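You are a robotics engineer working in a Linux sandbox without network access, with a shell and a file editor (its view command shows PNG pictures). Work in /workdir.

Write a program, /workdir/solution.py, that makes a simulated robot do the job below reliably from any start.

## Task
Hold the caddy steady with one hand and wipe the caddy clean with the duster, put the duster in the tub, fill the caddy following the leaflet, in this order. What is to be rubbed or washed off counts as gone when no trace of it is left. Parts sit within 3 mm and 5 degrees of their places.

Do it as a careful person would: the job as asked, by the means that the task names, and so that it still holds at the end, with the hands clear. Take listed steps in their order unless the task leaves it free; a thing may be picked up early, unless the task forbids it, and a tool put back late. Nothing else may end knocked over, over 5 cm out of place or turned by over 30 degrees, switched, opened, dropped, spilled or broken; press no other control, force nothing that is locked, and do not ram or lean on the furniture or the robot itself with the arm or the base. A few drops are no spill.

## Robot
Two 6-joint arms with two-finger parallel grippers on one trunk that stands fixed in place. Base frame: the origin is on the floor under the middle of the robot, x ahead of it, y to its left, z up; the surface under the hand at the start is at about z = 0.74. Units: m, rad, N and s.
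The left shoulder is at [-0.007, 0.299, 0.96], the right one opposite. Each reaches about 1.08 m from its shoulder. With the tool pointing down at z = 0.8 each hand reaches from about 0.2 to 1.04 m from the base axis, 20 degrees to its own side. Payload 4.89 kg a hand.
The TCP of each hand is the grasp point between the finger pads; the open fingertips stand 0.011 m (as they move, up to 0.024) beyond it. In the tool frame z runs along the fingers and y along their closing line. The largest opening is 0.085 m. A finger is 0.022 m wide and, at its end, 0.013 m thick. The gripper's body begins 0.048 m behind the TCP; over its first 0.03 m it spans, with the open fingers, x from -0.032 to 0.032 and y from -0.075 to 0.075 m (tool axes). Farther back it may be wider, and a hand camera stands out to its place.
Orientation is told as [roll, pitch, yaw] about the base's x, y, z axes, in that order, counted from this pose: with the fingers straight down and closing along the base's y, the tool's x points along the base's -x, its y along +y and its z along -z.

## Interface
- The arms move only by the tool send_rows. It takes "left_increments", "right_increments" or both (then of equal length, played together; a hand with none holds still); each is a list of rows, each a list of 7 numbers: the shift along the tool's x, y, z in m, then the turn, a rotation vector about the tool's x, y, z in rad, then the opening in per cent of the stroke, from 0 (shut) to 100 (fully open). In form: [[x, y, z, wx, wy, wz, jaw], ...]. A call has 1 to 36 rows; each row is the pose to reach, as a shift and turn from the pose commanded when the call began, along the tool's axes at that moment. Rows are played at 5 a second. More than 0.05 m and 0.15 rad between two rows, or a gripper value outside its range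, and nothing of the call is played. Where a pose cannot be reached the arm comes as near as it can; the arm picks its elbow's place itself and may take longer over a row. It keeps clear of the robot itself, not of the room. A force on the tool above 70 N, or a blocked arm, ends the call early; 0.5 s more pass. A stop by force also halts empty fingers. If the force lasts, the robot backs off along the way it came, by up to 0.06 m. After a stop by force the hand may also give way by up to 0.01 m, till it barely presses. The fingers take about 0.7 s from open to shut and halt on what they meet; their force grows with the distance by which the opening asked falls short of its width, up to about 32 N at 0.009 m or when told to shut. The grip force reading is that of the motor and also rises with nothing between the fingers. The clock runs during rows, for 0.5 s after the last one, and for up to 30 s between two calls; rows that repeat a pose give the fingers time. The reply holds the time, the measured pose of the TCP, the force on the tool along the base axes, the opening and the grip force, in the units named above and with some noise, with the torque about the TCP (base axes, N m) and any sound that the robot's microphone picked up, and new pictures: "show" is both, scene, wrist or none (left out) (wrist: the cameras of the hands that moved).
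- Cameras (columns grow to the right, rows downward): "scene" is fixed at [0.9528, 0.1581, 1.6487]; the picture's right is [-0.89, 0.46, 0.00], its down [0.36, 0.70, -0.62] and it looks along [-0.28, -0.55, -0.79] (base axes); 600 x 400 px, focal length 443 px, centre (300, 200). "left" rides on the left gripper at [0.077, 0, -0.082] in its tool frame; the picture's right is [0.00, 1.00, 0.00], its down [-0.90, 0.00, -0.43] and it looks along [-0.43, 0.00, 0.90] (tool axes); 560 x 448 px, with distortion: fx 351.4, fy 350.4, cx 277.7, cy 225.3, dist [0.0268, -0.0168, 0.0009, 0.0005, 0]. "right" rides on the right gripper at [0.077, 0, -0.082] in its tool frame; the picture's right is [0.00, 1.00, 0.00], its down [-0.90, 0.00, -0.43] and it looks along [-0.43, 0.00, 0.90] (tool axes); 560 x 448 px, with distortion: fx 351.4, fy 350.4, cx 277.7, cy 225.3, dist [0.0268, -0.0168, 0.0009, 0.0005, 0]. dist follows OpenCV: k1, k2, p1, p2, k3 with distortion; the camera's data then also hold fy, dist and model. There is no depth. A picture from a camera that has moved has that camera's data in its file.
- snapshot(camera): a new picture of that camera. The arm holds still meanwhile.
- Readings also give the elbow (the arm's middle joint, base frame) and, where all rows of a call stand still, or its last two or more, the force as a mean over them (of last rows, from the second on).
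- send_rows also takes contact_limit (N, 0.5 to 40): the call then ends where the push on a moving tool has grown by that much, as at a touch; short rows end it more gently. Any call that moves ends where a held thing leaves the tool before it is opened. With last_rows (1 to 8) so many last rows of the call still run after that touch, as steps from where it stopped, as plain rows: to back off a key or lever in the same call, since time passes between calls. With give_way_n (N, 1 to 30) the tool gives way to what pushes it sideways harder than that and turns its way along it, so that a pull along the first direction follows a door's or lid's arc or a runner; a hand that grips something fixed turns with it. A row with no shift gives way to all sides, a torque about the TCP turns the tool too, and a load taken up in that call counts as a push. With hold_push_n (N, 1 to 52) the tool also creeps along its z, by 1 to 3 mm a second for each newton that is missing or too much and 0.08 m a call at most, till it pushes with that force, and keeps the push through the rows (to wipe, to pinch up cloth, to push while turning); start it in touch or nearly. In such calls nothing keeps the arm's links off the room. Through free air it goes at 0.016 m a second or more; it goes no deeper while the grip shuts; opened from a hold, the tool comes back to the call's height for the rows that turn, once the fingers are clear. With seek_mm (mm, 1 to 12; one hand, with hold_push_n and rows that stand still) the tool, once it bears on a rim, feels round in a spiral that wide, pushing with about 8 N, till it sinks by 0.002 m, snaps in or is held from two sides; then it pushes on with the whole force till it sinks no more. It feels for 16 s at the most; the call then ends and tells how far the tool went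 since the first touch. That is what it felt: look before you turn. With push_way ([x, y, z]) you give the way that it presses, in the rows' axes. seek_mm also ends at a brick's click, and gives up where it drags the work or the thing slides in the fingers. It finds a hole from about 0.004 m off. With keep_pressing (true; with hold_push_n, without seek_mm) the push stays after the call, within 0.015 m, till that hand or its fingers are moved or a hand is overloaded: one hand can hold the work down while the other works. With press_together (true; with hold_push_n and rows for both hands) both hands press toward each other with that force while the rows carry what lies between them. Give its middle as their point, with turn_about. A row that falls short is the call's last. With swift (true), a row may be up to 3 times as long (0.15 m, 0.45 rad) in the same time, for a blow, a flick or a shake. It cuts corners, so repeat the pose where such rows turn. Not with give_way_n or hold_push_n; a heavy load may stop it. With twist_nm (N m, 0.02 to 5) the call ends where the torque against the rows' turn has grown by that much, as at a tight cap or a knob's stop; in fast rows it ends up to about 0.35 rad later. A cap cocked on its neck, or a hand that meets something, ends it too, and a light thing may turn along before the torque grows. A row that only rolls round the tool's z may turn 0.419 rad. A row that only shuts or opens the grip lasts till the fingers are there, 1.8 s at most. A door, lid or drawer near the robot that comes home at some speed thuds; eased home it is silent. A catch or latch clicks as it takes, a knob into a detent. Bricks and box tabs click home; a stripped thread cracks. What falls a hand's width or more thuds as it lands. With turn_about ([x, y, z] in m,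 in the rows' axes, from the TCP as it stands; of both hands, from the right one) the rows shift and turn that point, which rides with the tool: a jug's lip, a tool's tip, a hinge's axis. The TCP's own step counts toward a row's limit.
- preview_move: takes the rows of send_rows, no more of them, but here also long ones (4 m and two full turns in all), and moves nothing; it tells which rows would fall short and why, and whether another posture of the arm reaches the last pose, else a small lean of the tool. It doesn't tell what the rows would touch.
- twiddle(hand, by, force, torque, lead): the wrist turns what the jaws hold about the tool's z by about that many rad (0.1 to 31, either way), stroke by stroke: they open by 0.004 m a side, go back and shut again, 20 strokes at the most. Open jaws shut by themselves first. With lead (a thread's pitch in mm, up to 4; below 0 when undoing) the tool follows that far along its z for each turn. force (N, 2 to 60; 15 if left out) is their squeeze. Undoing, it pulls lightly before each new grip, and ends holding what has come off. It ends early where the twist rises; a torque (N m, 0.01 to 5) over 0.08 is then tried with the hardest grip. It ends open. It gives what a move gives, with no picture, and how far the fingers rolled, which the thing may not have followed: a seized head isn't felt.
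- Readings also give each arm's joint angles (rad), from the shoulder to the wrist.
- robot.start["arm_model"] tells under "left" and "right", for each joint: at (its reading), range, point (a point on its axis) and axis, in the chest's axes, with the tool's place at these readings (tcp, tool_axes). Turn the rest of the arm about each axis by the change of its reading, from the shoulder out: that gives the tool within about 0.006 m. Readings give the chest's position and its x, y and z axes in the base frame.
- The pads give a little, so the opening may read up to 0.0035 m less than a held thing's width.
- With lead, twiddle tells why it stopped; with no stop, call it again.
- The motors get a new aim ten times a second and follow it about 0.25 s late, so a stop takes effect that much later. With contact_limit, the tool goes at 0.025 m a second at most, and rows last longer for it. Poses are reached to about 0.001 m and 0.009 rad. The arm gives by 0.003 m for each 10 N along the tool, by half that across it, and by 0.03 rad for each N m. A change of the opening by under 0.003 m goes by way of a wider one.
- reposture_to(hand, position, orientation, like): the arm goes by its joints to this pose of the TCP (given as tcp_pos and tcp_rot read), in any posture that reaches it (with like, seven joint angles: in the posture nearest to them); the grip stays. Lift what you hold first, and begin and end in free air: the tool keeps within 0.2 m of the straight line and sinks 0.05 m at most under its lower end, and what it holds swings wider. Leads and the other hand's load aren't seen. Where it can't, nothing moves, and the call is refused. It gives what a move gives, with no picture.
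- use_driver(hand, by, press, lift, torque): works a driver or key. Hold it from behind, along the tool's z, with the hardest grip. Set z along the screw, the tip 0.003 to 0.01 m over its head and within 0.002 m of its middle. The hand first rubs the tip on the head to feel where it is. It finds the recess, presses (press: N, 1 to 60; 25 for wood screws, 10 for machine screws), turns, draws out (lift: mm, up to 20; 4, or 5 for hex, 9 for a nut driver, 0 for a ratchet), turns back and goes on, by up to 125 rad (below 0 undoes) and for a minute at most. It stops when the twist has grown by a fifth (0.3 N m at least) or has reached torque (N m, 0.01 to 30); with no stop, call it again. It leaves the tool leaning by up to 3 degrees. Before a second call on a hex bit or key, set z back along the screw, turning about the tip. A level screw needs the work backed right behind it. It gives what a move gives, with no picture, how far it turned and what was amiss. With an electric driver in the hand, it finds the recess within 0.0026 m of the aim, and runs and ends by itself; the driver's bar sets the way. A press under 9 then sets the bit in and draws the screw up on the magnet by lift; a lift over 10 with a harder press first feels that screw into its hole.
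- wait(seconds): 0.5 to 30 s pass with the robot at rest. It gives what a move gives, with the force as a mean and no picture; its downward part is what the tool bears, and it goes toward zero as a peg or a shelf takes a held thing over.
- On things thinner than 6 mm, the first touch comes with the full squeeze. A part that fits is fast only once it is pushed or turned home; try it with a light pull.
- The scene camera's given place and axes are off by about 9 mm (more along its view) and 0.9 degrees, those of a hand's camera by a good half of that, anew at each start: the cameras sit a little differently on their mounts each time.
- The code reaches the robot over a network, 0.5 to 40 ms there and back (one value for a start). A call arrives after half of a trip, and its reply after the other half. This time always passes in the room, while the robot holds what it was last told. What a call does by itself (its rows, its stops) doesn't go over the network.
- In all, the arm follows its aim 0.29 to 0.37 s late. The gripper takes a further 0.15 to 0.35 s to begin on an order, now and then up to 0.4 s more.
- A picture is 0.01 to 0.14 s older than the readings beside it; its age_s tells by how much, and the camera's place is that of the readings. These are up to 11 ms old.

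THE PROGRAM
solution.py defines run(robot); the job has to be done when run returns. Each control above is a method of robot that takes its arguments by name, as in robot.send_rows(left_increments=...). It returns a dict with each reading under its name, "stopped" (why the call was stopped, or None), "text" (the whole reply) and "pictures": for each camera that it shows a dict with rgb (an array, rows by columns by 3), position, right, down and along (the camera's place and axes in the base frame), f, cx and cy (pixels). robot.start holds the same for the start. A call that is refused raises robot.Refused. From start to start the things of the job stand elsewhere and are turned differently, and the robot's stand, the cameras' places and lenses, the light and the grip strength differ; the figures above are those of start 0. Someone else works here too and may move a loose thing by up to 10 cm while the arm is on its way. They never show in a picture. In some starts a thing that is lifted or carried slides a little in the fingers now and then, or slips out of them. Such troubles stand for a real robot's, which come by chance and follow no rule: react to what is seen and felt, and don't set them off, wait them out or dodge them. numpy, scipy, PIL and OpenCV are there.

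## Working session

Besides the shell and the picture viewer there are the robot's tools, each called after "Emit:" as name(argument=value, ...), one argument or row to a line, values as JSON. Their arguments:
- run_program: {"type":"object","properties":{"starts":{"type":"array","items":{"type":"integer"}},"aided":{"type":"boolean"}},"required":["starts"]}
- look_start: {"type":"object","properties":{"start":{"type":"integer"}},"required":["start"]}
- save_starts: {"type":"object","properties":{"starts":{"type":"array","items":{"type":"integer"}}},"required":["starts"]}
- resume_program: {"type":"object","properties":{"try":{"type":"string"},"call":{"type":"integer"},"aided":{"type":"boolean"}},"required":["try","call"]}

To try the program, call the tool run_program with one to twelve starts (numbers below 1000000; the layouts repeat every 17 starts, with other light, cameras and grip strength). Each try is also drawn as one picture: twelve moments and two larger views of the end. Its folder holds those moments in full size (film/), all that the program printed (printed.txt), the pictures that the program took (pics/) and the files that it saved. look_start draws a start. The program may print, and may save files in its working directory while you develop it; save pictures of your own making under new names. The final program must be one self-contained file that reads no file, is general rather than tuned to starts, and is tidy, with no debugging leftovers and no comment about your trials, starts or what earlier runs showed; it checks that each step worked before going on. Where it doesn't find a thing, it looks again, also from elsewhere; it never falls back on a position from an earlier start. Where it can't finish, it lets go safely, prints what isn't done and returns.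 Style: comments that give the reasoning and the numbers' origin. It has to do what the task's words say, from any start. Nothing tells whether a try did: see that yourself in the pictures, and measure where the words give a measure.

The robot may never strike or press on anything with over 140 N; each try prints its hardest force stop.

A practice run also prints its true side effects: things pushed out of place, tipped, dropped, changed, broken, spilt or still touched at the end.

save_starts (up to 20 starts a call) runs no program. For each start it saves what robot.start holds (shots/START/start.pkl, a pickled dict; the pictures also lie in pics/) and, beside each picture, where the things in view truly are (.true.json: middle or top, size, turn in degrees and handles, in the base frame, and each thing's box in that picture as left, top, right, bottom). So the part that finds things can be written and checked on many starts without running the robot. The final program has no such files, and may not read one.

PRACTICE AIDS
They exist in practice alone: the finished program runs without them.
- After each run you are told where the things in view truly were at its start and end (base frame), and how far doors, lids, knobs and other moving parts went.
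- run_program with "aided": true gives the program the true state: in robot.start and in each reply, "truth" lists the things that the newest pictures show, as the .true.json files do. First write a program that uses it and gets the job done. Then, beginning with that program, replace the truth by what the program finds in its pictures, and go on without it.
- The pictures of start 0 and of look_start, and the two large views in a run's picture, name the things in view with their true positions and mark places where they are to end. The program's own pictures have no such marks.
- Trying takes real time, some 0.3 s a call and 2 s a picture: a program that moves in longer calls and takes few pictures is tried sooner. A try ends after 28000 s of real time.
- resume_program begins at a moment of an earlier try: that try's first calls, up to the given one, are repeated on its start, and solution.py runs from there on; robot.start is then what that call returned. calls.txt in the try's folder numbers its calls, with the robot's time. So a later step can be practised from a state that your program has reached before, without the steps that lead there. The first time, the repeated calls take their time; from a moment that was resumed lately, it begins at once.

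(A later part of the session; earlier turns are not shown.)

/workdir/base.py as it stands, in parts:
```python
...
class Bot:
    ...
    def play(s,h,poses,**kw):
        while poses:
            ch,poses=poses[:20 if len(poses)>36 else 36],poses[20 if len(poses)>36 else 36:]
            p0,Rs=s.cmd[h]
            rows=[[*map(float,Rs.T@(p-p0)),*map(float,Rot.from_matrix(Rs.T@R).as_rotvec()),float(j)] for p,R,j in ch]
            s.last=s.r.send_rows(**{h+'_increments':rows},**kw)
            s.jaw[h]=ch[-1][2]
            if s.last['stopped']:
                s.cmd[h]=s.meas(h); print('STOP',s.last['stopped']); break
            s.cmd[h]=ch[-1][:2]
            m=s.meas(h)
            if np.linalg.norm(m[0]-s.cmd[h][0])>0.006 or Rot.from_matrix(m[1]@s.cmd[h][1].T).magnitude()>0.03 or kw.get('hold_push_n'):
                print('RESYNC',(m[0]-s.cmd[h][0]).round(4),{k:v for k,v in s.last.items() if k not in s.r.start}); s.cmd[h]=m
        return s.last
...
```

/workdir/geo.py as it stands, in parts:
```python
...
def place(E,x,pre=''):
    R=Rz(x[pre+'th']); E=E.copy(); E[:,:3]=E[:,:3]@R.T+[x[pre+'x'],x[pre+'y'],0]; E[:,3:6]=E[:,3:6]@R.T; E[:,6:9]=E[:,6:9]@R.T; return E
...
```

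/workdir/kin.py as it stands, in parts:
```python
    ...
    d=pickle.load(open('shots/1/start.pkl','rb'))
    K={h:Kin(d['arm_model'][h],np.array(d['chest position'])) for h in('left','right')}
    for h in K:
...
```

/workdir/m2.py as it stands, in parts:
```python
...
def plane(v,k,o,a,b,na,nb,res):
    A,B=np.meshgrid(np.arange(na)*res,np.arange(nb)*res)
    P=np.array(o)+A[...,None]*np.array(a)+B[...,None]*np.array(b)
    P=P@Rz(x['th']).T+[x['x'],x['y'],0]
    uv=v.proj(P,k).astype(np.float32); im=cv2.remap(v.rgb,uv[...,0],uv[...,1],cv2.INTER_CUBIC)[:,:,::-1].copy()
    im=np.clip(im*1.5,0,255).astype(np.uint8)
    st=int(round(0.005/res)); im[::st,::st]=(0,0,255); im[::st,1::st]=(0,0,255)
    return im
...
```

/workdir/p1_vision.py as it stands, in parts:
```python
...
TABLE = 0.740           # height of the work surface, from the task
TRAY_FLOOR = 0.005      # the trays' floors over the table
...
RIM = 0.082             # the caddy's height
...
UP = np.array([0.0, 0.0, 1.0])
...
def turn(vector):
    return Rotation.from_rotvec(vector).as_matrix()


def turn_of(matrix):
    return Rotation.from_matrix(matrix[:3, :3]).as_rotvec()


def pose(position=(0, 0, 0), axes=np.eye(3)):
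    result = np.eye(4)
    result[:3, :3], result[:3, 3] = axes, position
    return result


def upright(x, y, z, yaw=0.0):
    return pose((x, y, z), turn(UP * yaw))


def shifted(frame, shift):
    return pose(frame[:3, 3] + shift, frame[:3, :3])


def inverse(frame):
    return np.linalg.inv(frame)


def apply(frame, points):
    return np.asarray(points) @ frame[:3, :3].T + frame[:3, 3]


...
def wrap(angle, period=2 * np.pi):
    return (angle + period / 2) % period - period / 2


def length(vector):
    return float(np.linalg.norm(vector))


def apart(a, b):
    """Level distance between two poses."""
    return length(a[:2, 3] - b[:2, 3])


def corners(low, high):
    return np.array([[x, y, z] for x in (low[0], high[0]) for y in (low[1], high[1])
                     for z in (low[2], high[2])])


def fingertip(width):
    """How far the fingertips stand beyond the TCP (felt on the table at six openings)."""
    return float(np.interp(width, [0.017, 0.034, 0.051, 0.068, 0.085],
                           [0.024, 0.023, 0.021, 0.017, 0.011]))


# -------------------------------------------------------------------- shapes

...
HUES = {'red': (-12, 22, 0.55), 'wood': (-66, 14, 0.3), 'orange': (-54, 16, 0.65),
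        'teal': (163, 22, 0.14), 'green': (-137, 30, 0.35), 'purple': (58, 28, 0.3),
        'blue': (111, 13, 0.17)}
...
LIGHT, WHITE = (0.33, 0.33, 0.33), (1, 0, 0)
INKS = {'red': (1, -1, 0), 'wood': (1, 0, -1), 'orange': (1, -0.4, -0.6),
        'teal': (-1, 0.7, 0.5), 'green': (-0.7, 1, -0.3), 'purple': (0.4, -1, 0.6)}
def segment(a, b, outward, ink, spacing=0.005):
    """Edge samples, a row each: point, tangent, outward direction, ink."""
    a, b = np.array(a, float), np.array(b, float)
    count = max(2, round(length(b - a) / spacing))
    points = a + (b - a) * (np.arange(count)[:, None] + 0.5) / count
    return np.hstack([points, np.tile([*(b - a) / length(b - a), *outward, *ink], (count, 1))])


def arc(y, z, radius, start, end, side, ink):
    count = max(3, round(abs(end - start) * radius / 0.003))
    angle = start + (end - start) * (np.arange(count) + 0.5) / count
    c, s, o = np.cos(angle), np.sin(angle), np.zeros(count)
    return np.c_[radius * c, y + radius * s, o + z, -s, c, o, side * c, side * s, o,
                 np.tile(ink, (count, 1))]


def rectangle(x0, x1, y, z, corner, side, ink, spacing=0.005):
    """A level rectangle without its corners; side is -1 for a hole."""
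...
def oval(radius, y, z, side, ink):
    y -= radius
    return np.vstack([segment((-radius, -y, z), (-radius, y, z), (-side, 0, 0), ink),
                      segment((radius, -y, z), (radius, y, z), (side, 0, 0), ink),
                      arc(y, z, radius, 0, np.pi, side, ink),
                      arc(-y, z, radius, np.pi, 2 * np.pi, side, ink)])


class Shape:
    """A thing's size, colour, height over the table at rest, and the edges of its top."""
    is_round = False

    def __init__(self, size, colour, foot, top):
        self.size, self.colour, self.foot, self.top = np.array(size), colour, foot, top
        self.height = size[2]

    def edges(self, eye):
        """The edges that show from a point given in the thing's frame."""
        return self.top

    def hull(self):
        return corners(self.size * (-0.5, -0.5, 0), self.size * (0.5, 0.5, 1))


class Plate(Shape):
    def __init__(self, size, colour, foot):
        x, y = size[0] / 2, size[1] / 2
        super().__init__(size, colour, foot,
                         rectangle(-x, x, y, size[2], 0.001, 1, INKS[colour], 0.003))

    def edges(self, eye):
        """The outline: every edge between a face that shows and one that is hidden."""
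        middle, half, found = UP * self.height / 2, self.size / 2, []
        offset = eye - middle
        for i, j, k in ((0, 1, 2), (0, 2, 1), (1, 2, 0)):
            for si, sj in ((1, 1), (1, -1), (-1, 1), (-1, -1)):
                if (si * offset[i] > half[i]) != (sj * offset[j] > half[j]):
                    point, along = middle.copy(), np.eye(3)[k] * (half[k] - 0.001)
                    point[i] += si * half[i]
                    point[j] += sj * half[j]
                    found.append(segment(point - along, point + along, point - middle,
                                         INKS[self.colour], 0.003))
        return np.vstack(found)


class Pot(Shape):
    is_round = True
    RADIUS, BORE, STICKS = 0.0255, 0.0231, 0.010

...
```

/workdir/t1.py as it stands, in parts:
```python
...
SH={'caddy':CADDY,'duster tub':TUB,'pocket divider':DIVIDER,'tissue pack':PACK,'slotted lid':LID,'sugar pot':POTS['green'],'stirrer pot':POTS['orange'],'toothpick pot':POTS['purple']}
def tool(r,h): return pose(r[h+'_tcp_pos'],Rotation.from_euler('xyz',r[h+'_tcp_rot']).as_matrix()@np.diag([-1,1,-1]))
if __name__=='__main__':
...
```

```bash
cd /workdir && cp p1_vision.py my/p1_old.py && python3 - <<'E'
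s=open('p1_vision.py').read()
head=s[:s.index('class Shape:')]
rest='''class Shape:
    """A thing's size, colour, height over the table at rest, and the edges of its top.

    `boxes` (lowest and highest corner of each) make up its body.
    """
    is_round = False

    def __init__(self, size, colour, foot, top, boxes=None):
        self.size, self.colour, self.foot, self.top = np.array(size), colour, foot, top
        self.height = size[2]
        self.boxes = np.array(boxes or [(self.size * (-0.5, -0.5, 0), self.size * (0.5, 0.5, 1))])

    def edges(self, eye):
        """The edges that show from a point given in the thing's frame."""
        return self.top


class Plate(Shape):
    def __init__(self, size, colour, foot):
        x, y = size[0] / 2, size[1] / 2
        super().__init__(size, colour, foot,
                         rectangle(-x, x, y, size[2], 0.001, 1, INKS[colour], 0.003))

    def edges(self, eye):
        """The outline: every edge between a face that shows and one that is hidden."""
        middle, half, found = UP * self.height / 2, self.size / 2, []
        offset = eye - middle
        for i, j, k in ((0, 1, 2), (0, 2, 1), (1, 2, 0)):
            for si, sj in ((1, 1), (1, -1), (-1, 1), (-1, -1)):
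                if (si * offset[i] > half[i]) != (sj * offset[j] > half[j]):
                    point, along = middle.copy(), np.eye(3)[k] * (half[k] - 0.001)
                    point[i] += si * half[i]
                    point[j] += sj * half[j]
                    found.append(segment(point - along, point + along, point - middle,
                                         INKS[self.colour], 0.003))
        return np.vstack(found)


class Pot(Shape):
    is_round = True
    RADIUS, BORE = 0.0255, 0.0231

    def __init__(self, colour):
        rim = [arc(0, 0.095, radius, 0, 2 * np.pi, side, INKS[colour])
               for radius, side in ((self.RADIUS, 1), (self.BORE, -1))]
        boxes = [((-x, -y, 0), (x, y, z)) for x, y, z in (
            (self.RADIUS, 0.01, 0.095), (0.01, self.RADIUS, 0.095), (0.019, 0.019, 0.105))]
        super().__init__((0.051, 0.051, 0.095), colour, TRAY_FLOOR, np.vstack(rim), boxes)

    def edges(self, eye):
        """The rim but for what the sticks hide, the two flanks and the near side of the foot."""
        distance, ink = length(eye[:2]), INKS[self.colour]
        if distance < 1.3 * self.RADIUS:
            return self.top
        towards, spread = bearing(eye), np.arccos(self.RADIUS / distance)
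        steep = distance < 0.2 * (eye[2] - self.height)
        found = [self.top[steep | (self.top[:, :2] @ eye[:2] > -0.3 * self.RADIUS * distance)],
                 arc(0, 0.001, self.RADIUS, towards - spread, towards + spread, 1, ink)]
        for angle in (towards - spread, towards + spread):
            out = np.array([np.cos(angle), np.sin(angle), 0])
            found.append(segment(out * self.RADIUS + UP * 0.004,
                                 out * self.RADIUS + UP * 0.092, out, ink, 0.004))
        return np.vstack(found)


CADDY = Shape((0.125, 0.224, RIM), None, 0.0, np.vstack([
    rectangle(-0.0625, 0.0625, 0.112, RIM, 0.008, 1, LIGHT),
    rectangle(-0.0597, -0.0015, 0.1092, RIM, 0.006, -1, LIGHT),
    rectangle(0.0036, 0.0597, 0.1092, RIM, 0.006, -1, LIGHT)]),
    [((x0, -0.112, 0), (x1, 0.112, RIM))
     for x0, x1 in ((-0.0625, -0.0597), (-0.0015, 0.0036), (0.0597, 0.0625))]
    + [((-0.0625, y, 0), (0.0625, y + 0.0028, RIM)) for y in (-0.112, 0.1092)])
TUB = Shape((0.140, 0.220, 0.053), 'red', 0.0,
            rectangle(-0.070, 0.070, 0.110, 0.053, 0.02, 1, INKS['red']))
DIVIDER = Plate((0.005, 0.057, 0.076), 'wood', TRAY_FLOOR)
# The pack's edges are rounded, so its outline is taken 1 mm in and down.
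PACK = Shape((0.051, 0.196, 0.066), 'teal', TRAY_FLOOR, np.vstack([
    rectangle(-0.0247, 0.0247, 0.0972, 0.065, 0.006, 1, INKS['teal'], 0.008),
    oval(0.0112, 0.071, 0.066, 1, WHITE)]))
LID = Shape((0.060, 0.224, 0.015), 'wood', 0.0125, np.vstack([
    rectangle(-0.030, 0.030, 0.112, 0.015, 0.008, 1, INKS['wood']),
    oval(0.011, 0.071, 0.015, -1, INKS['wood'])]))


class Thing:
    """A thing of the job, where it was last seen, and its place in the caddy's frame."""

    def __init__(self, name, shape, goal=None):
        self.name, self.shape, self.goal = name, shape, goal
        self.pose = None
        self.inside = False     # it has been put into the caddy


# -------------------------------------------------------------------- vision

class View:
    """One picture with its camera, and the bodies (owner, pose, boxes) that stood in it."""

    def __init__(self, picture, mount=np.eye(4), bodies=()):
        u, _, vt = np.linalg.svd(np.array([picture[k] for k in ('right', 'down', 'along')]).T)
        self.camera, self.bodies = pose(picture['position'], u @ vt) @ mount, bodies
        self.focal = np.array([picture['f'], picture.get('fy', picture['f'])])
        self.centre = np.array([picture['cx'], picture['cy']])
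        self.lens = np.array(picture.get('dist', np.zeros(5)), float)
        rgb = np.asarray(picture['rgb'], np.float32)
        # White balance on the greys (table, caddy, wall), sought round the lamps' warm tint.
        logs = np.log(rgb[::4, ::4].reshape(-1, 3) + 4)
        logs = logs[(logs[:, 1] >= np.median(logs[:, 1])) & (logs.max(1) < np.log(250))]
        tints, tint = logs - logs[:, 1:2], np.array([0.08, 0.0, -0.18])
        for radius in (0.22, 0.12):
            grey = np.linalg.norm(tints - tint, axis=1) < radius
            if grey.sum() > 200:
                tint = np.median(tints[grey], axis=0)
        self.grey = float(np.exp(np.median(logs[grey, 1]))) if grey.any() else 130.0
        self.rgb = (rgb * np.exp(-tint)).astype(np.float32)
        logs = np.log(cv2.GaussianBlur(self.rgb, (0, 0), 0.7) + 4)
        a, b = logs[..., 0] - logs[..., 1], logs[..., 2] - logs[..., 1]
        self.hue, self.saturation = np.degrees(np.arctan2(b, a)), np.hypot(a, b)

    def project(self, points, camera=None):
        local = apply(inverse(self.camera if camera is None else camera), points)
        # Points far out of view are kept where the lens model still holds.
        flat = np.clip(local[..., :2] / np.maximum(local[..., 2:], 0.005), -1.5, 1.5)
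        x, y = flat[..., 0], flat[..., 1]
        r, (k1, k2, p1, p2, _) = x * x + y * y, self.lens
        gain = 1 + k1 * r + k2 * r * r
        bent = np.stack([x * gain + 2 * p1 * x * y + p2 * (r + 2 * x * x),
                         y * gain + p1 * (r + 2 * y * y) + 2 * p2 * x * y], -1)
        return bent * self.focal + self.centre

    def frames(self, pixels, margin=4):
        size = np.array(self.hue.shape[::-1])
        return ((pixels >= margin) & (pixels < size - 1 - margin)).all(-1)

    def shows(self, points, thing):
        """Which of the thing's points are in the picture and not behind another body."""
        free = self.frames(self.project(points))
        for owner, frame, boxes in self.bodies:
            if owner is not thing:
                eye = apply(inverse(frame), self.camera[:3, 3])
                rays = apply(inverse(frame), points) - eye + 1e-12
                # Where each ray crosses each box's faces; the boxes are grown by 1 mm.
                cuts = (boxes + [[-0.001], [0.001]] - eye) / rays[:, None, None]
                enter, leave = cuts.min(2).max(2), cuts.max(2).min(2)
                free &= ~((enter < leave) & (enter < 1) & (leave > 0)).any(1)
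        return free

    def colour(self, name):
        """For each pixel, from 0 to 1, how well it has this colour."""
        hue, tolerance, least = HUES[name]
        off = np.abs(wrap(self.hue - hue, 360)) / tolerance
        return (np.clip(3 - 2.5 * off, 0, 1) * np.clip(3 * self.saturation / least - 2, 0, 1)
                * (self.rgb.max(2) > 14))

    def flatten(self, image, grid):
        """The image at a grid of points in space, and which of them are in the picture."""
        pixels = self.project(grid).astype(np.float32)
        return cv2.remap(image.astype(np.float32), pixels, None, cv2.INTER_LINEAR,
                         borderMode=cv2.BORDER_REPLICATE), self.frames(pixels)


def level_grid(middle, radius, z, step):
    ticks = np.arange(-radius, radius + step / 2, step)
    x, y = np.meshgrid(middle[0] + ticks, middle[1] + ticks)
    return np.dstack([x, y, np.full_like(x, z)])


def candidates(view, shape, z, middle, radius, count):
    """Upright poses at height z where the outline of the shape's top matches best.

    The picture is laid flat at the height of the top, so that the outline has its
    true size, and the direction of its gradient is correlated with the outline's.
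    """
    step = 0.0015 if radius < 0.3 else 0.0025
    half = int(length(shape.size[:2]) / 2 / step) + 2
    grid = level_grid(middle, radius + half * step, z + shape.height, step)
    if shape.colour is None:    # the caddy's rim is a thin light line on grey
        flat, seen = view.flatten(np.log(view.rgb.mean(2) + 12) * (view.saturation < 0.3), grid)
        flat = np.minimum(cv2.morphologyEx(flat, cv2.MORPH_TOPHAT, np.ones((7, 7), np.uint8)), 0.3)
    else:
        strength = np.ptp(view.rgb, axis=2) / view.grey
        flat, seen = view.flatten(view.colour(shape.colour) * strength, grid)
    flat = cv2.GaussianBlur(flat, (0, 0), 0.8)
    gradient = np.dstack([cv2.Sobel(flat, cv2.CV_32F, 1, 0), cv2.Sobel(flat, cv2.CV_32F, 0, 1)]) / 8
    gradient *= (seen / (np.linalg.norm(gradient, axis=2) + 0.02))[..., None]
    edges = shape.top.copy()
    edges[(edges[:, 9:] == WHITE).all(1), 6:9] *= -1    # white is a hole in the colour
    best, best_yaw = np.full(flat.shape, -1.0, np.float32), np.zeros(flat.shape)
    yaws = 1 if shape.is_round else int(np.pi * half / 2.5)
    for yaw in np.arange(yaws) * np.pi / yaws:
        axes = turn(UP * yaw)[:2, :2]
        u, v = ((edges[:, :2] @ axes.T / step).round().astype(int) + half).T
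        score = np.zeros_like(best)
        for axis, inward in enumerate(-(edges[:, 6:8] @ axes.T).T):
            kernel = np.zeros((2 * half + 1, 2 * half + 1), np.float32)
            np.add.at(kernel, (v, u), inward / len(edges))
            score += cv2.filter2D(gradient[..., axis], -1, kernel, borderType=cv2.BORDER_CONSTANT)
        best_yaw[score > best] = yaw
        best = np.maximum(best, score)
    best[np.linalg.norm(grid[..., :2] - middle[:2], axis=2) > radius] = -1
    found = []
    for _ in range(count):
        v, u = np.unravel_index(best.argmax(), best.shape)
        if best[v, u] < 0.1:
            break
        found.append(upright(*grid[v, u, :2], z, best_yaw[v, u]))
        cv2.circle(best, (int(u), int(v)), int(0.02 / step), -1, -1)
    return found


def find_edges(view, camera, edges, frame, reach):
    """Seek each edge sample across its direction, up to `reach` pixels from where it should be.

    Returns the pixels found, the directions searched, and which samples were found.
    """
    points = apply(frame, edges[:, :3])
    pixels = view.project(points, camera)
    tangent = view.project(points + 1e-3 * edges[:, 3:6] @ frame[:3, :3].T, camera) - pixels
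    tangent /= np.linalg.norm(tangent, axis=1, keepdims=True) + 1e-9
    outward = view.project(points + 1e-2 * edges[:, 6:9] @ frame[:3, :3].T, camera) - pixels
    normal = tangent[:, ::-1] * (-1, 1)
    normal *= np.where((normal * outward).sum(1) < 0, -1, 1)[:, None]
    across, along = np.arange(-reach - 2.5, reach + 2.6, 0.5), np.arange(-2, 3) * 1.2
    probes = (pixels[:, None, None] + normal[:, None, None] * across[:, None, None]
              + tangent[:, None, None] * along[:, None]).reshape(len(edges), -1, 2)
    profile = cv2.remap(view.rgb, probes.astype(np.float32), None, cv2.INTER_CUBIC,
                        borderMode=cv2.BORDER_REPLICATE)
    profile = profile.reshape(len(edges), len(across), len(along), 3).mean(2)
    slope = -2 * gaussian_filter1d((profile * edges[:, None, 9:]).sum(2), 1.3, axis=1, order=1)
    contrast = slope / (profile.max(2).mean(1, keepdims=True) + 15)
    peak = (slope > np.roll(slope, 1, 1)) & (slope >= np.roll(slope, -1, 1))
    # A fall of 1.2 % a pixel stands clear of the grain; near and strong edges are preferred.
    worth = (peak & (np.abs(across) <= reach) & (contrast > 0.012)) * np.minimum(contrast, 0.12)
    worth = worth * np.exp(-(across / reach) ** 2)
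    rows, i = np.arange(len(edges)), worth.argmax(1).clip(1, len(across) - 2)
    a, b, c = slope[rows, i - 1], slope[rows, i], slope[rows, i + 1]
    offset = across[i] + np.clip(0.25 * (a - c) / np.minimum(a - 2 * b + c, -1e-9), -0.5, 0.5)
    return pixels + normal * offset[:, None], normal, worth[rows, i] > 0


class Fit:
    """A thing's pose as fitted to its edges in one or more views.

    `slack` is how far the pose may be off along and about the axes of `pivot`
    (standard deviations; 0 holds it). With `mount_slack` the camera's mount is fitted
    too, beginning from the edges at the `seeds`, one pose for each view.
    `support` is the share of the edge samples in view that lie on an edge of the picture,
    `share` that of all samples that are in view, and `worth` joins them with the colour.
    """
    STANDING = (0.02, 0.02, 0, 0, 0, 0.2)

    def __init__(self, views, thing, guess, slack=STANDING, pivot=None, reach=6,
                 mount_slack=(0,) * 6, seeds=None):
        pivot = guess if pivot is None else pivot
        slack = np.array([*slack, *mount_slack], float)
        free, state = np.flatnonzero(slack), np.zeros(12)

        def unpack(values):
            return (pivot @ pose(values[:3], turn(values[3:6])) @ inverse(pivot) @ guess,
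                    pose(values[6:9], turn(values[9:])))

        def misses(values):
            frame, mount = unpack(values)
            return [((view.project(apply(frame, points), view.camera @ mount) - pixels)
                     * normal).sum(1) for view, (points, pixels, normal) in zip(views, matches)]

        for reach in [r for r in (24, 16, 10, 6, 4) if r <= reach] + [3, 2, 2]:
            frame, mount = unpack(state)
            matches, shown = [], []
            for view, seed in zip(views, seeds or [frame] * len(views)):
                camera = view.camera @ mount
                edges = thing.shape.edges((inverse(seed) @ camera)[:3, 3])
                showing = view.shows(apply(seed, edges[:, :3]), thing)
                pixels, normal, found = find_edges(view, camera, edges, seed, reach)
                found &= showing
                matches.append((edges[found, :3], pixels[found], normal[found]))
                shown.append(showing.sum())
            scale = 20 if seeds else max(0.5, reach / 4)
            for _ in range(3):      # Gauss-Newton with Cauchy weights against stray edges
                miss = np.concatenate(misses(state))
                jacobian = np.array([(np.concatenate(misses(state + 1e-6 * np.eye(12)[i])) - miss)
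                                     / 1e-6 for i in free]).T
                weight = 1 / (1 + (miss / scale) ** 2)
                stiffness = jacobian.T * weight @ jacobian + np.diag(slack[free] ** -2)
                state[free] -= np.linalg.solve(
                    stiffness, jacobian.T @ (weight * miss) + state[free] / slack[free] ** 2)
            seeds = None
        self.pose, self.mount = unpack(state)
        good = np.array([(np.abs(miss) < 1.0).sum() for miss in misses(state)])
        self.supports = good / np.maximum(shown, 1)
        self.support = good.sum() / max(sum(shown), 1)
        self.share = sum(shown) / len(edges) / len(views)
        self.colour = colour_share(views[-1], thing, self.pose)
        self.worth = self.support * min(1.0, self.share / 0.4) * min(1.0, self.colour + 0.4)
        # How well the edges pin the position down, for a pixel of noise on each.
        self.spread = np.sqrt(np.diag(np.linalg.inv(stiffness))[free < 3].max(initial=0))


def colour_share(view, thing, frame):
    """How much of the top's border has the thing's colour."""
    shape = thing.shape
    edges = shape.top[(shape.top[:, 9:] != WHITE).any(1)]
    points = apply(frame, edges[:, :3] - 0.0012 * edges[:, 6:9])
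    u, v = view.project(points[view.shows(points, thing)]).round().astype(int).T
    match = view.colour(shape.colour) if shape.colour else view.saturation < 0.25
    return float(match[v, u].mean()) if len(u) else 0.0


def detect(view, thing, middle, radius, count=3):
    """Fits of the thing, standing upright within `radius` of `middle`, the best first."""
    guesses = candidates(view, thing.shape, TABLE + thing.shape.foot, middle, radius, count)
    return sorted((Fit([view], thing, guess) for guess in guesses), key=lambda fit: -fit.worth)
'''
head=head.replace('''def corners(low, high):
    return np.array([[x, y, z] for x in (low[0], high[0]) for y in (low[1], high[1])
                     for z in (low[2], high[2])])
''','''def bearing(vector):
    return np.arctan2(vector[1], vector[0])


def lattice(boxes, count):
    """Points spread through boxes, each given by its lowest and highest corner."""
    steps = np.stack(np.meshgrid(*[np.linspace(0, 1, count)] * 3), -1).reshape(-1, 3)
    return np.vstack([low + steps * (high - low) for low, high in boxes])
''')
i=head.index('def fingertip'); j=head.index('# -------------------------------------------------------------------- shapes')
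head=head[:i].rstrip()+'\n\n\n'+head[j:]
open('p1_vision.py','w').write(head+rest)
E
cat > p2_arm.py <<'E'


# ---------------------------------------------------------------------- arms

class Setback(Exception):
    """A step went wrong in a way that another attempt may mend."""


DOWN = np.diag([-1.0, 1.0, -1.0])       # the tool's axes at orientation [0, 0, 0]
CAMERA = np.array([0.077, 0.0, -0.082])  # its place and line of sight in the tool frame
SIGHT = np.array([-0.43, 0.0, 0.90])
STROKE = 0.085
ALOFT = TABLE + 0.123                   # 13 mm over the tallest things, the sticks in the pots


def attitude(azimuth, lean=0.0, spin=0.0):
    """Tool axes that lean from straight down towards an azimuth; spin 0 has the camera behind."""
    return turn(UP * azimuth) @ turn((0, -lean, 0)) @ turn(UP * spin) @ DOWN


def fingertip(width):
    """How far the fingertips stand beyond the TCP (felt on the table at six openings)."""
    return float(np.interp(width, [0.017, 0.034, 0.051, 0.068, 0.085],
                           [0.024, 0.023, 0.021, 0.017, 0.011]))


def tips_at(point, axes, width):
    """The tool pose that has the middle of the fingertips at a point."""
    return pose(point - axes[:, 2] * fingertip(width), axes)


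def hand_boxes(width):
    """The hand in the tool frame: fingers, their links, then body, plug and camera."""
    tip, y, boxes = fingertip(width), width / 2, []
    for x, outer, back, front in ((0.011, y + 0.013, 0.040, 0.0), (0.020, y + 0.021, 0.055, 0.031),
                                  (0.020, 0.6 * y + 0.05, 0.090, 0.047)):
        boxes += [((-x, y, tip - back), (x, outer, tip - front)),
                  ((-x, -outer, tip - back), (x, -y, tip - front))]
    return np.array(boxes + [((-0.035, -0.045, -0.2), (0.035, 0.045, -0.048)),
                             ((-0.058, -0.03, -0.125), (0, 0.03, -0.085)),
                             ((0, -0.02, -0.113), (0.095, 0.02, -0.087))])


def subdivide(poses, step, twist):
    """The poses after the first, with as many between them as the row limits need."""
    rows = []
    for a, b in zip(poses, poses[1:]):
        shift, rotation = b[:3, 3] - a[:3, 3], turn_of(inverse(a) @ b)
        count = int(np.ceil(max(length(shift) / step, length(rotation) / twist, 0.5)))
        rows += [pose(a[:3, 3] + shift * k / count, a[:3, :3] @ turn(rotation * k / count))
                 for k in range(1, count + 1)]
    return rows


class Arm:
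    """One arm with its hand and camera."""
    # From the arm model: the wrist's centre lies HAND behind the TCP, WRIST beyond the
    # forearm's end and SIDEWAYS inside the arm's plane. STRETCH leaves the elbow bent
    # by 0.35 rad, and SPIN keeps 0.1 rad from the last joint's stop.
    HAND, WRIST, SIDEWAYS, STRETCH, SPIN = 0.242, 0.100, 0.134, 0.8045, 2.95

    def __init__(self, robot, name, readings):
        self.robot, self.name, self.readings = robot, name, readings
        self.side = 1 if name == 'left' else -1
        self.shoulder = (np.array(robot.start['arm_model'][name]['point'][0])
                         + robot.start['chest position'])
        self.opening = STROKE               # as last asked for
        self.mount, self.calibrated = np.eye(4), False
        self.load, self.hold = None, None   # the thing held and its pose in the tool frame

    @property
    def tool(self):
        angles = self.readings[self.name + '_tcp_rot']
        return pose(self.readings[self.name + '_tcp_pos'],
                    Rotation.from_euler('xyz', angles).as_matrix() @ DOWN)

    @property
    def width(self):
        return self.readings[self.name + '_width']

    def wrist(self, tool):
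        return tool[:3, 3] - self.HAND * tool[:3, 2]

    def linkage(self, wrist, pointing):
        """The axis of the last joint but one, and how far the arm is stretched."""
        out = wrist - self.shoulder
        heading = bearing(out) + self.side * np.arcsin(min(1, self.SIDEWAYS / length(out[:2])))
        normal = np.array([-np.sin(heading), np.cos(heading), 0])
        axis = np.cross(pointing, normal)
        axis /= length(axis)
        return axis, length(out - self.WRIST * axis + self.side * self.SIDEWAYS * normal)

    def posture(self, tool):
        """The arm's stretch and the last joint's angle at a tool pose."""
        axis, stretch = self.linkage(self.wrist(tool), tool[:3, 2])
        return stretch, np.arctan2(-axis @ tool[:3, 1], -axis @ tool[:3, 0])

    def reaches(self, tool, spare=0.0):
        stretch, spin = self.posture(tool)
        return stretch <= self.STRETCH - spare and abs(spin) <= self.SPIN

    def within_reach(self, tool):
        """The pose, drawn level towards the shoulder if the arm is too short for it."""
        for _ in range(3):
            inward = (self.shoulder - self.wrist(tool)) * (1, 1, 0)
            tool = shifted(tool, inward / length(inward)
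                           * max(0, self.posture(tool)[0] - self.STRETCH))
        return tool

    def aloft(self, tool):
        """The pose, raised till the hand and its load pass over everything."""
        points = lattice(hand_boxes(self.width), 2)
        if self.load:
            points = np.vstack([points, apply(self.hold, lattice(self.load.shape.boxes, 2))])
        rise = ALOFT - apply(tool, points)[:, 2].min()
        return self.within_reach(shifted(tool, UP * max(0, rise)))

    def run(self, poses, opening=None, step=0.04, twist=0.135, **options):
        """Move through tool poses; tells whether the arm went all the way unstopped.

        Rows are counted from the measured pose, so each call also takes up the last one's error.
        """
        if opening is not None:
            self.opening = opening
        jaw = float(np.clip(100 * self.opening / STROKE, 0, 100))
        rows = subdivide([self.tool, *poses], step, twist)
        for first in range(0, len(rows), 22):      # 22 rows turn by less than half a turn
            moves = [inverse(self.tool) @ row for row in rows[first:first + 22]]
            self.readings.update(self.robot.send_rows(**{self.name + '_increments': [
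                [*move[:3, 3].tolist(), *turn_of(move).tolist(), jaw] for move in moves]}, **options))
            # Half its thickness is the least that a held thing leaves between the pads.
            if self.load and self.width < self.load.shape.size[:2].min() / 2:
                lost, self.load = self.load, None
                raise Setback(f'the {lost.name} slipped out of the {self.name} hand')
            if self.readings['stopped']:
                return False
        return True

    def move(self, *poses, **options):
        if not self.run(poses, **options):
            raise Setback(f'the {self.name} arm was stopped: {self.readings["stopped"]}')

    def feel(self, target, limit, step=0.003):
        """Go slowly to a pose; tells whether a touch of `limit` newtons came first."""
        return not self.run([target], step=step, contact_limit=limit)

    def travel(self, target, opening=None):
        """Go up, over everything and down to a pose, and come to rest there.

        The wrist goes straight and the last joint turns evenly, so the whole way
        is within reach and never crosses that joint's stop.
        """
        ends = self.aloft(self.tool), self.aloft(target)
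        states = [np.r_[self.wrist(end), end[:3, 2], self.posture(end)[1]] for end in ends]
        change = states[1] - states[0]
        step = 0.03 if self.load else 0.04
        count = int(np.ceil(max(apart(*ends) / step, length(change[:3]) / step,
                                (abs(change[6]) + length(change[3:6])) / 0.12, 1)))
        way = [ends[0]]
        for share in np.arange(1, count) / count:
            wrist, pointing, (spin,) = np.split(states[0] + share * change, [3, 6])
            pointing /= length(pointing)
            x = -turn(-pointing * spin) @ self.linkage(wrist, pointing)[0]
            way.append(self.aloft(pose(wrist + self.HAND * pointing,
                                       np.c_[x, np.cross(pointing, x), pointing])))
        self.move(*way, ends[1], target, target, target, opening=opening, step=step * 1.15)

    def settle(self, target, point, tolerance=0.0003):
        """Correct the joints' friction error till a point of the tool frame is in its place."""
        for _ in range(5):
            if length((apply(self.tool, point) - apply(target, point))[:2]) < tolerance:
                break
            self.move(target, target, target)

    def grip(self, opening):
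        """Set the fingers and give them the time to get there."""
        self.move(self.tool, opening=opening)

    def viewpoint(self, point, distance, spin=0.0, least_lean=-0.2):
        """The most upright pose within reach that has a point in the middle of the picture."""
        for lean in np.arange(least_lean, 0.8, 0.05):
            axes = attitude(bearing(point - self.shoulder), lean, spin)
            tool = pose(point - axes @ (CAMERA + distance * SIGHT), axes)
            if self.reaches(tool):
                break
        return self.aloft(tool)

    def park(self):
        rest = pose(self.shoulder + (0.29, 0.13 * self.side, 0.09), attitude(0.0))
        if length(self.tool[:3, 3] - rest[:3, 3]) > 0.02:
            self.travel(rest)
E
python3 - <<'E'
import pickle,numpy as np,types
exec(open('/workdir/p1_vision.py').read()+open('/workdir/p2_arm.py').read())
D=pickle.load(open('/workdir/runs/004_start4/D.pkl','rb'))
st=pickle.load(open('/workdir/shots/4/start.pkl','rb'))
R=types.SimpleNamespace(start=st)
for d in D[::2]:
    a=Arm(R,d['h'],d['read']); s,sp=a.posture(a.tool); q=d['read'][d['h']+'_joint angles']
    t=a.tool; w=a.wrist(t); p=t[:3,2]; x=-turn(-p*sp)@a.linkage(w,p)[0]
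    print(d['h'],round(np.arccos((s*s-.425**2-.392**2)/2/.425/.392),3),q[3],round(sp,3),q[6],np.round(length(x-t[:3,0]),4))
E
```

```text
left 0.587 0.585 0.045 0.045 0.0
left 0.199 0.19 0.04 0.04 0.0
left 1.117 1.119 -0.274 -0.274 0.0
left 1.544 1.545 -1.658 -1.656 0.0
left 1.426 1.428 -2.85 -2.85 0.0
left 0.905 0.906 0.054 0.054 0.0
left 1.373 1.374 1.784 1.784 0.0
left 1.239 1.239 0.006 0.005 0.0
left 0.601 0.6 0.007 0.007 0.0
left 1.255 1.257 -0.325 -0.326 0.0
right 0.062 0.031 -0.283 0.283 0.0
right 2.036 2.037 -0.396 0.396 0.0
right 1.713 1.714 1.684 -1.684 0.0
right 0.723 0.724 0.556 -0.557 0.0
right 0.859 0.859 2.842 -2.843 0.0
right 0.479 0.476 2.805 -2.805 0.0
left 1.984 1.984 -2.185 -2.183 0.0
```

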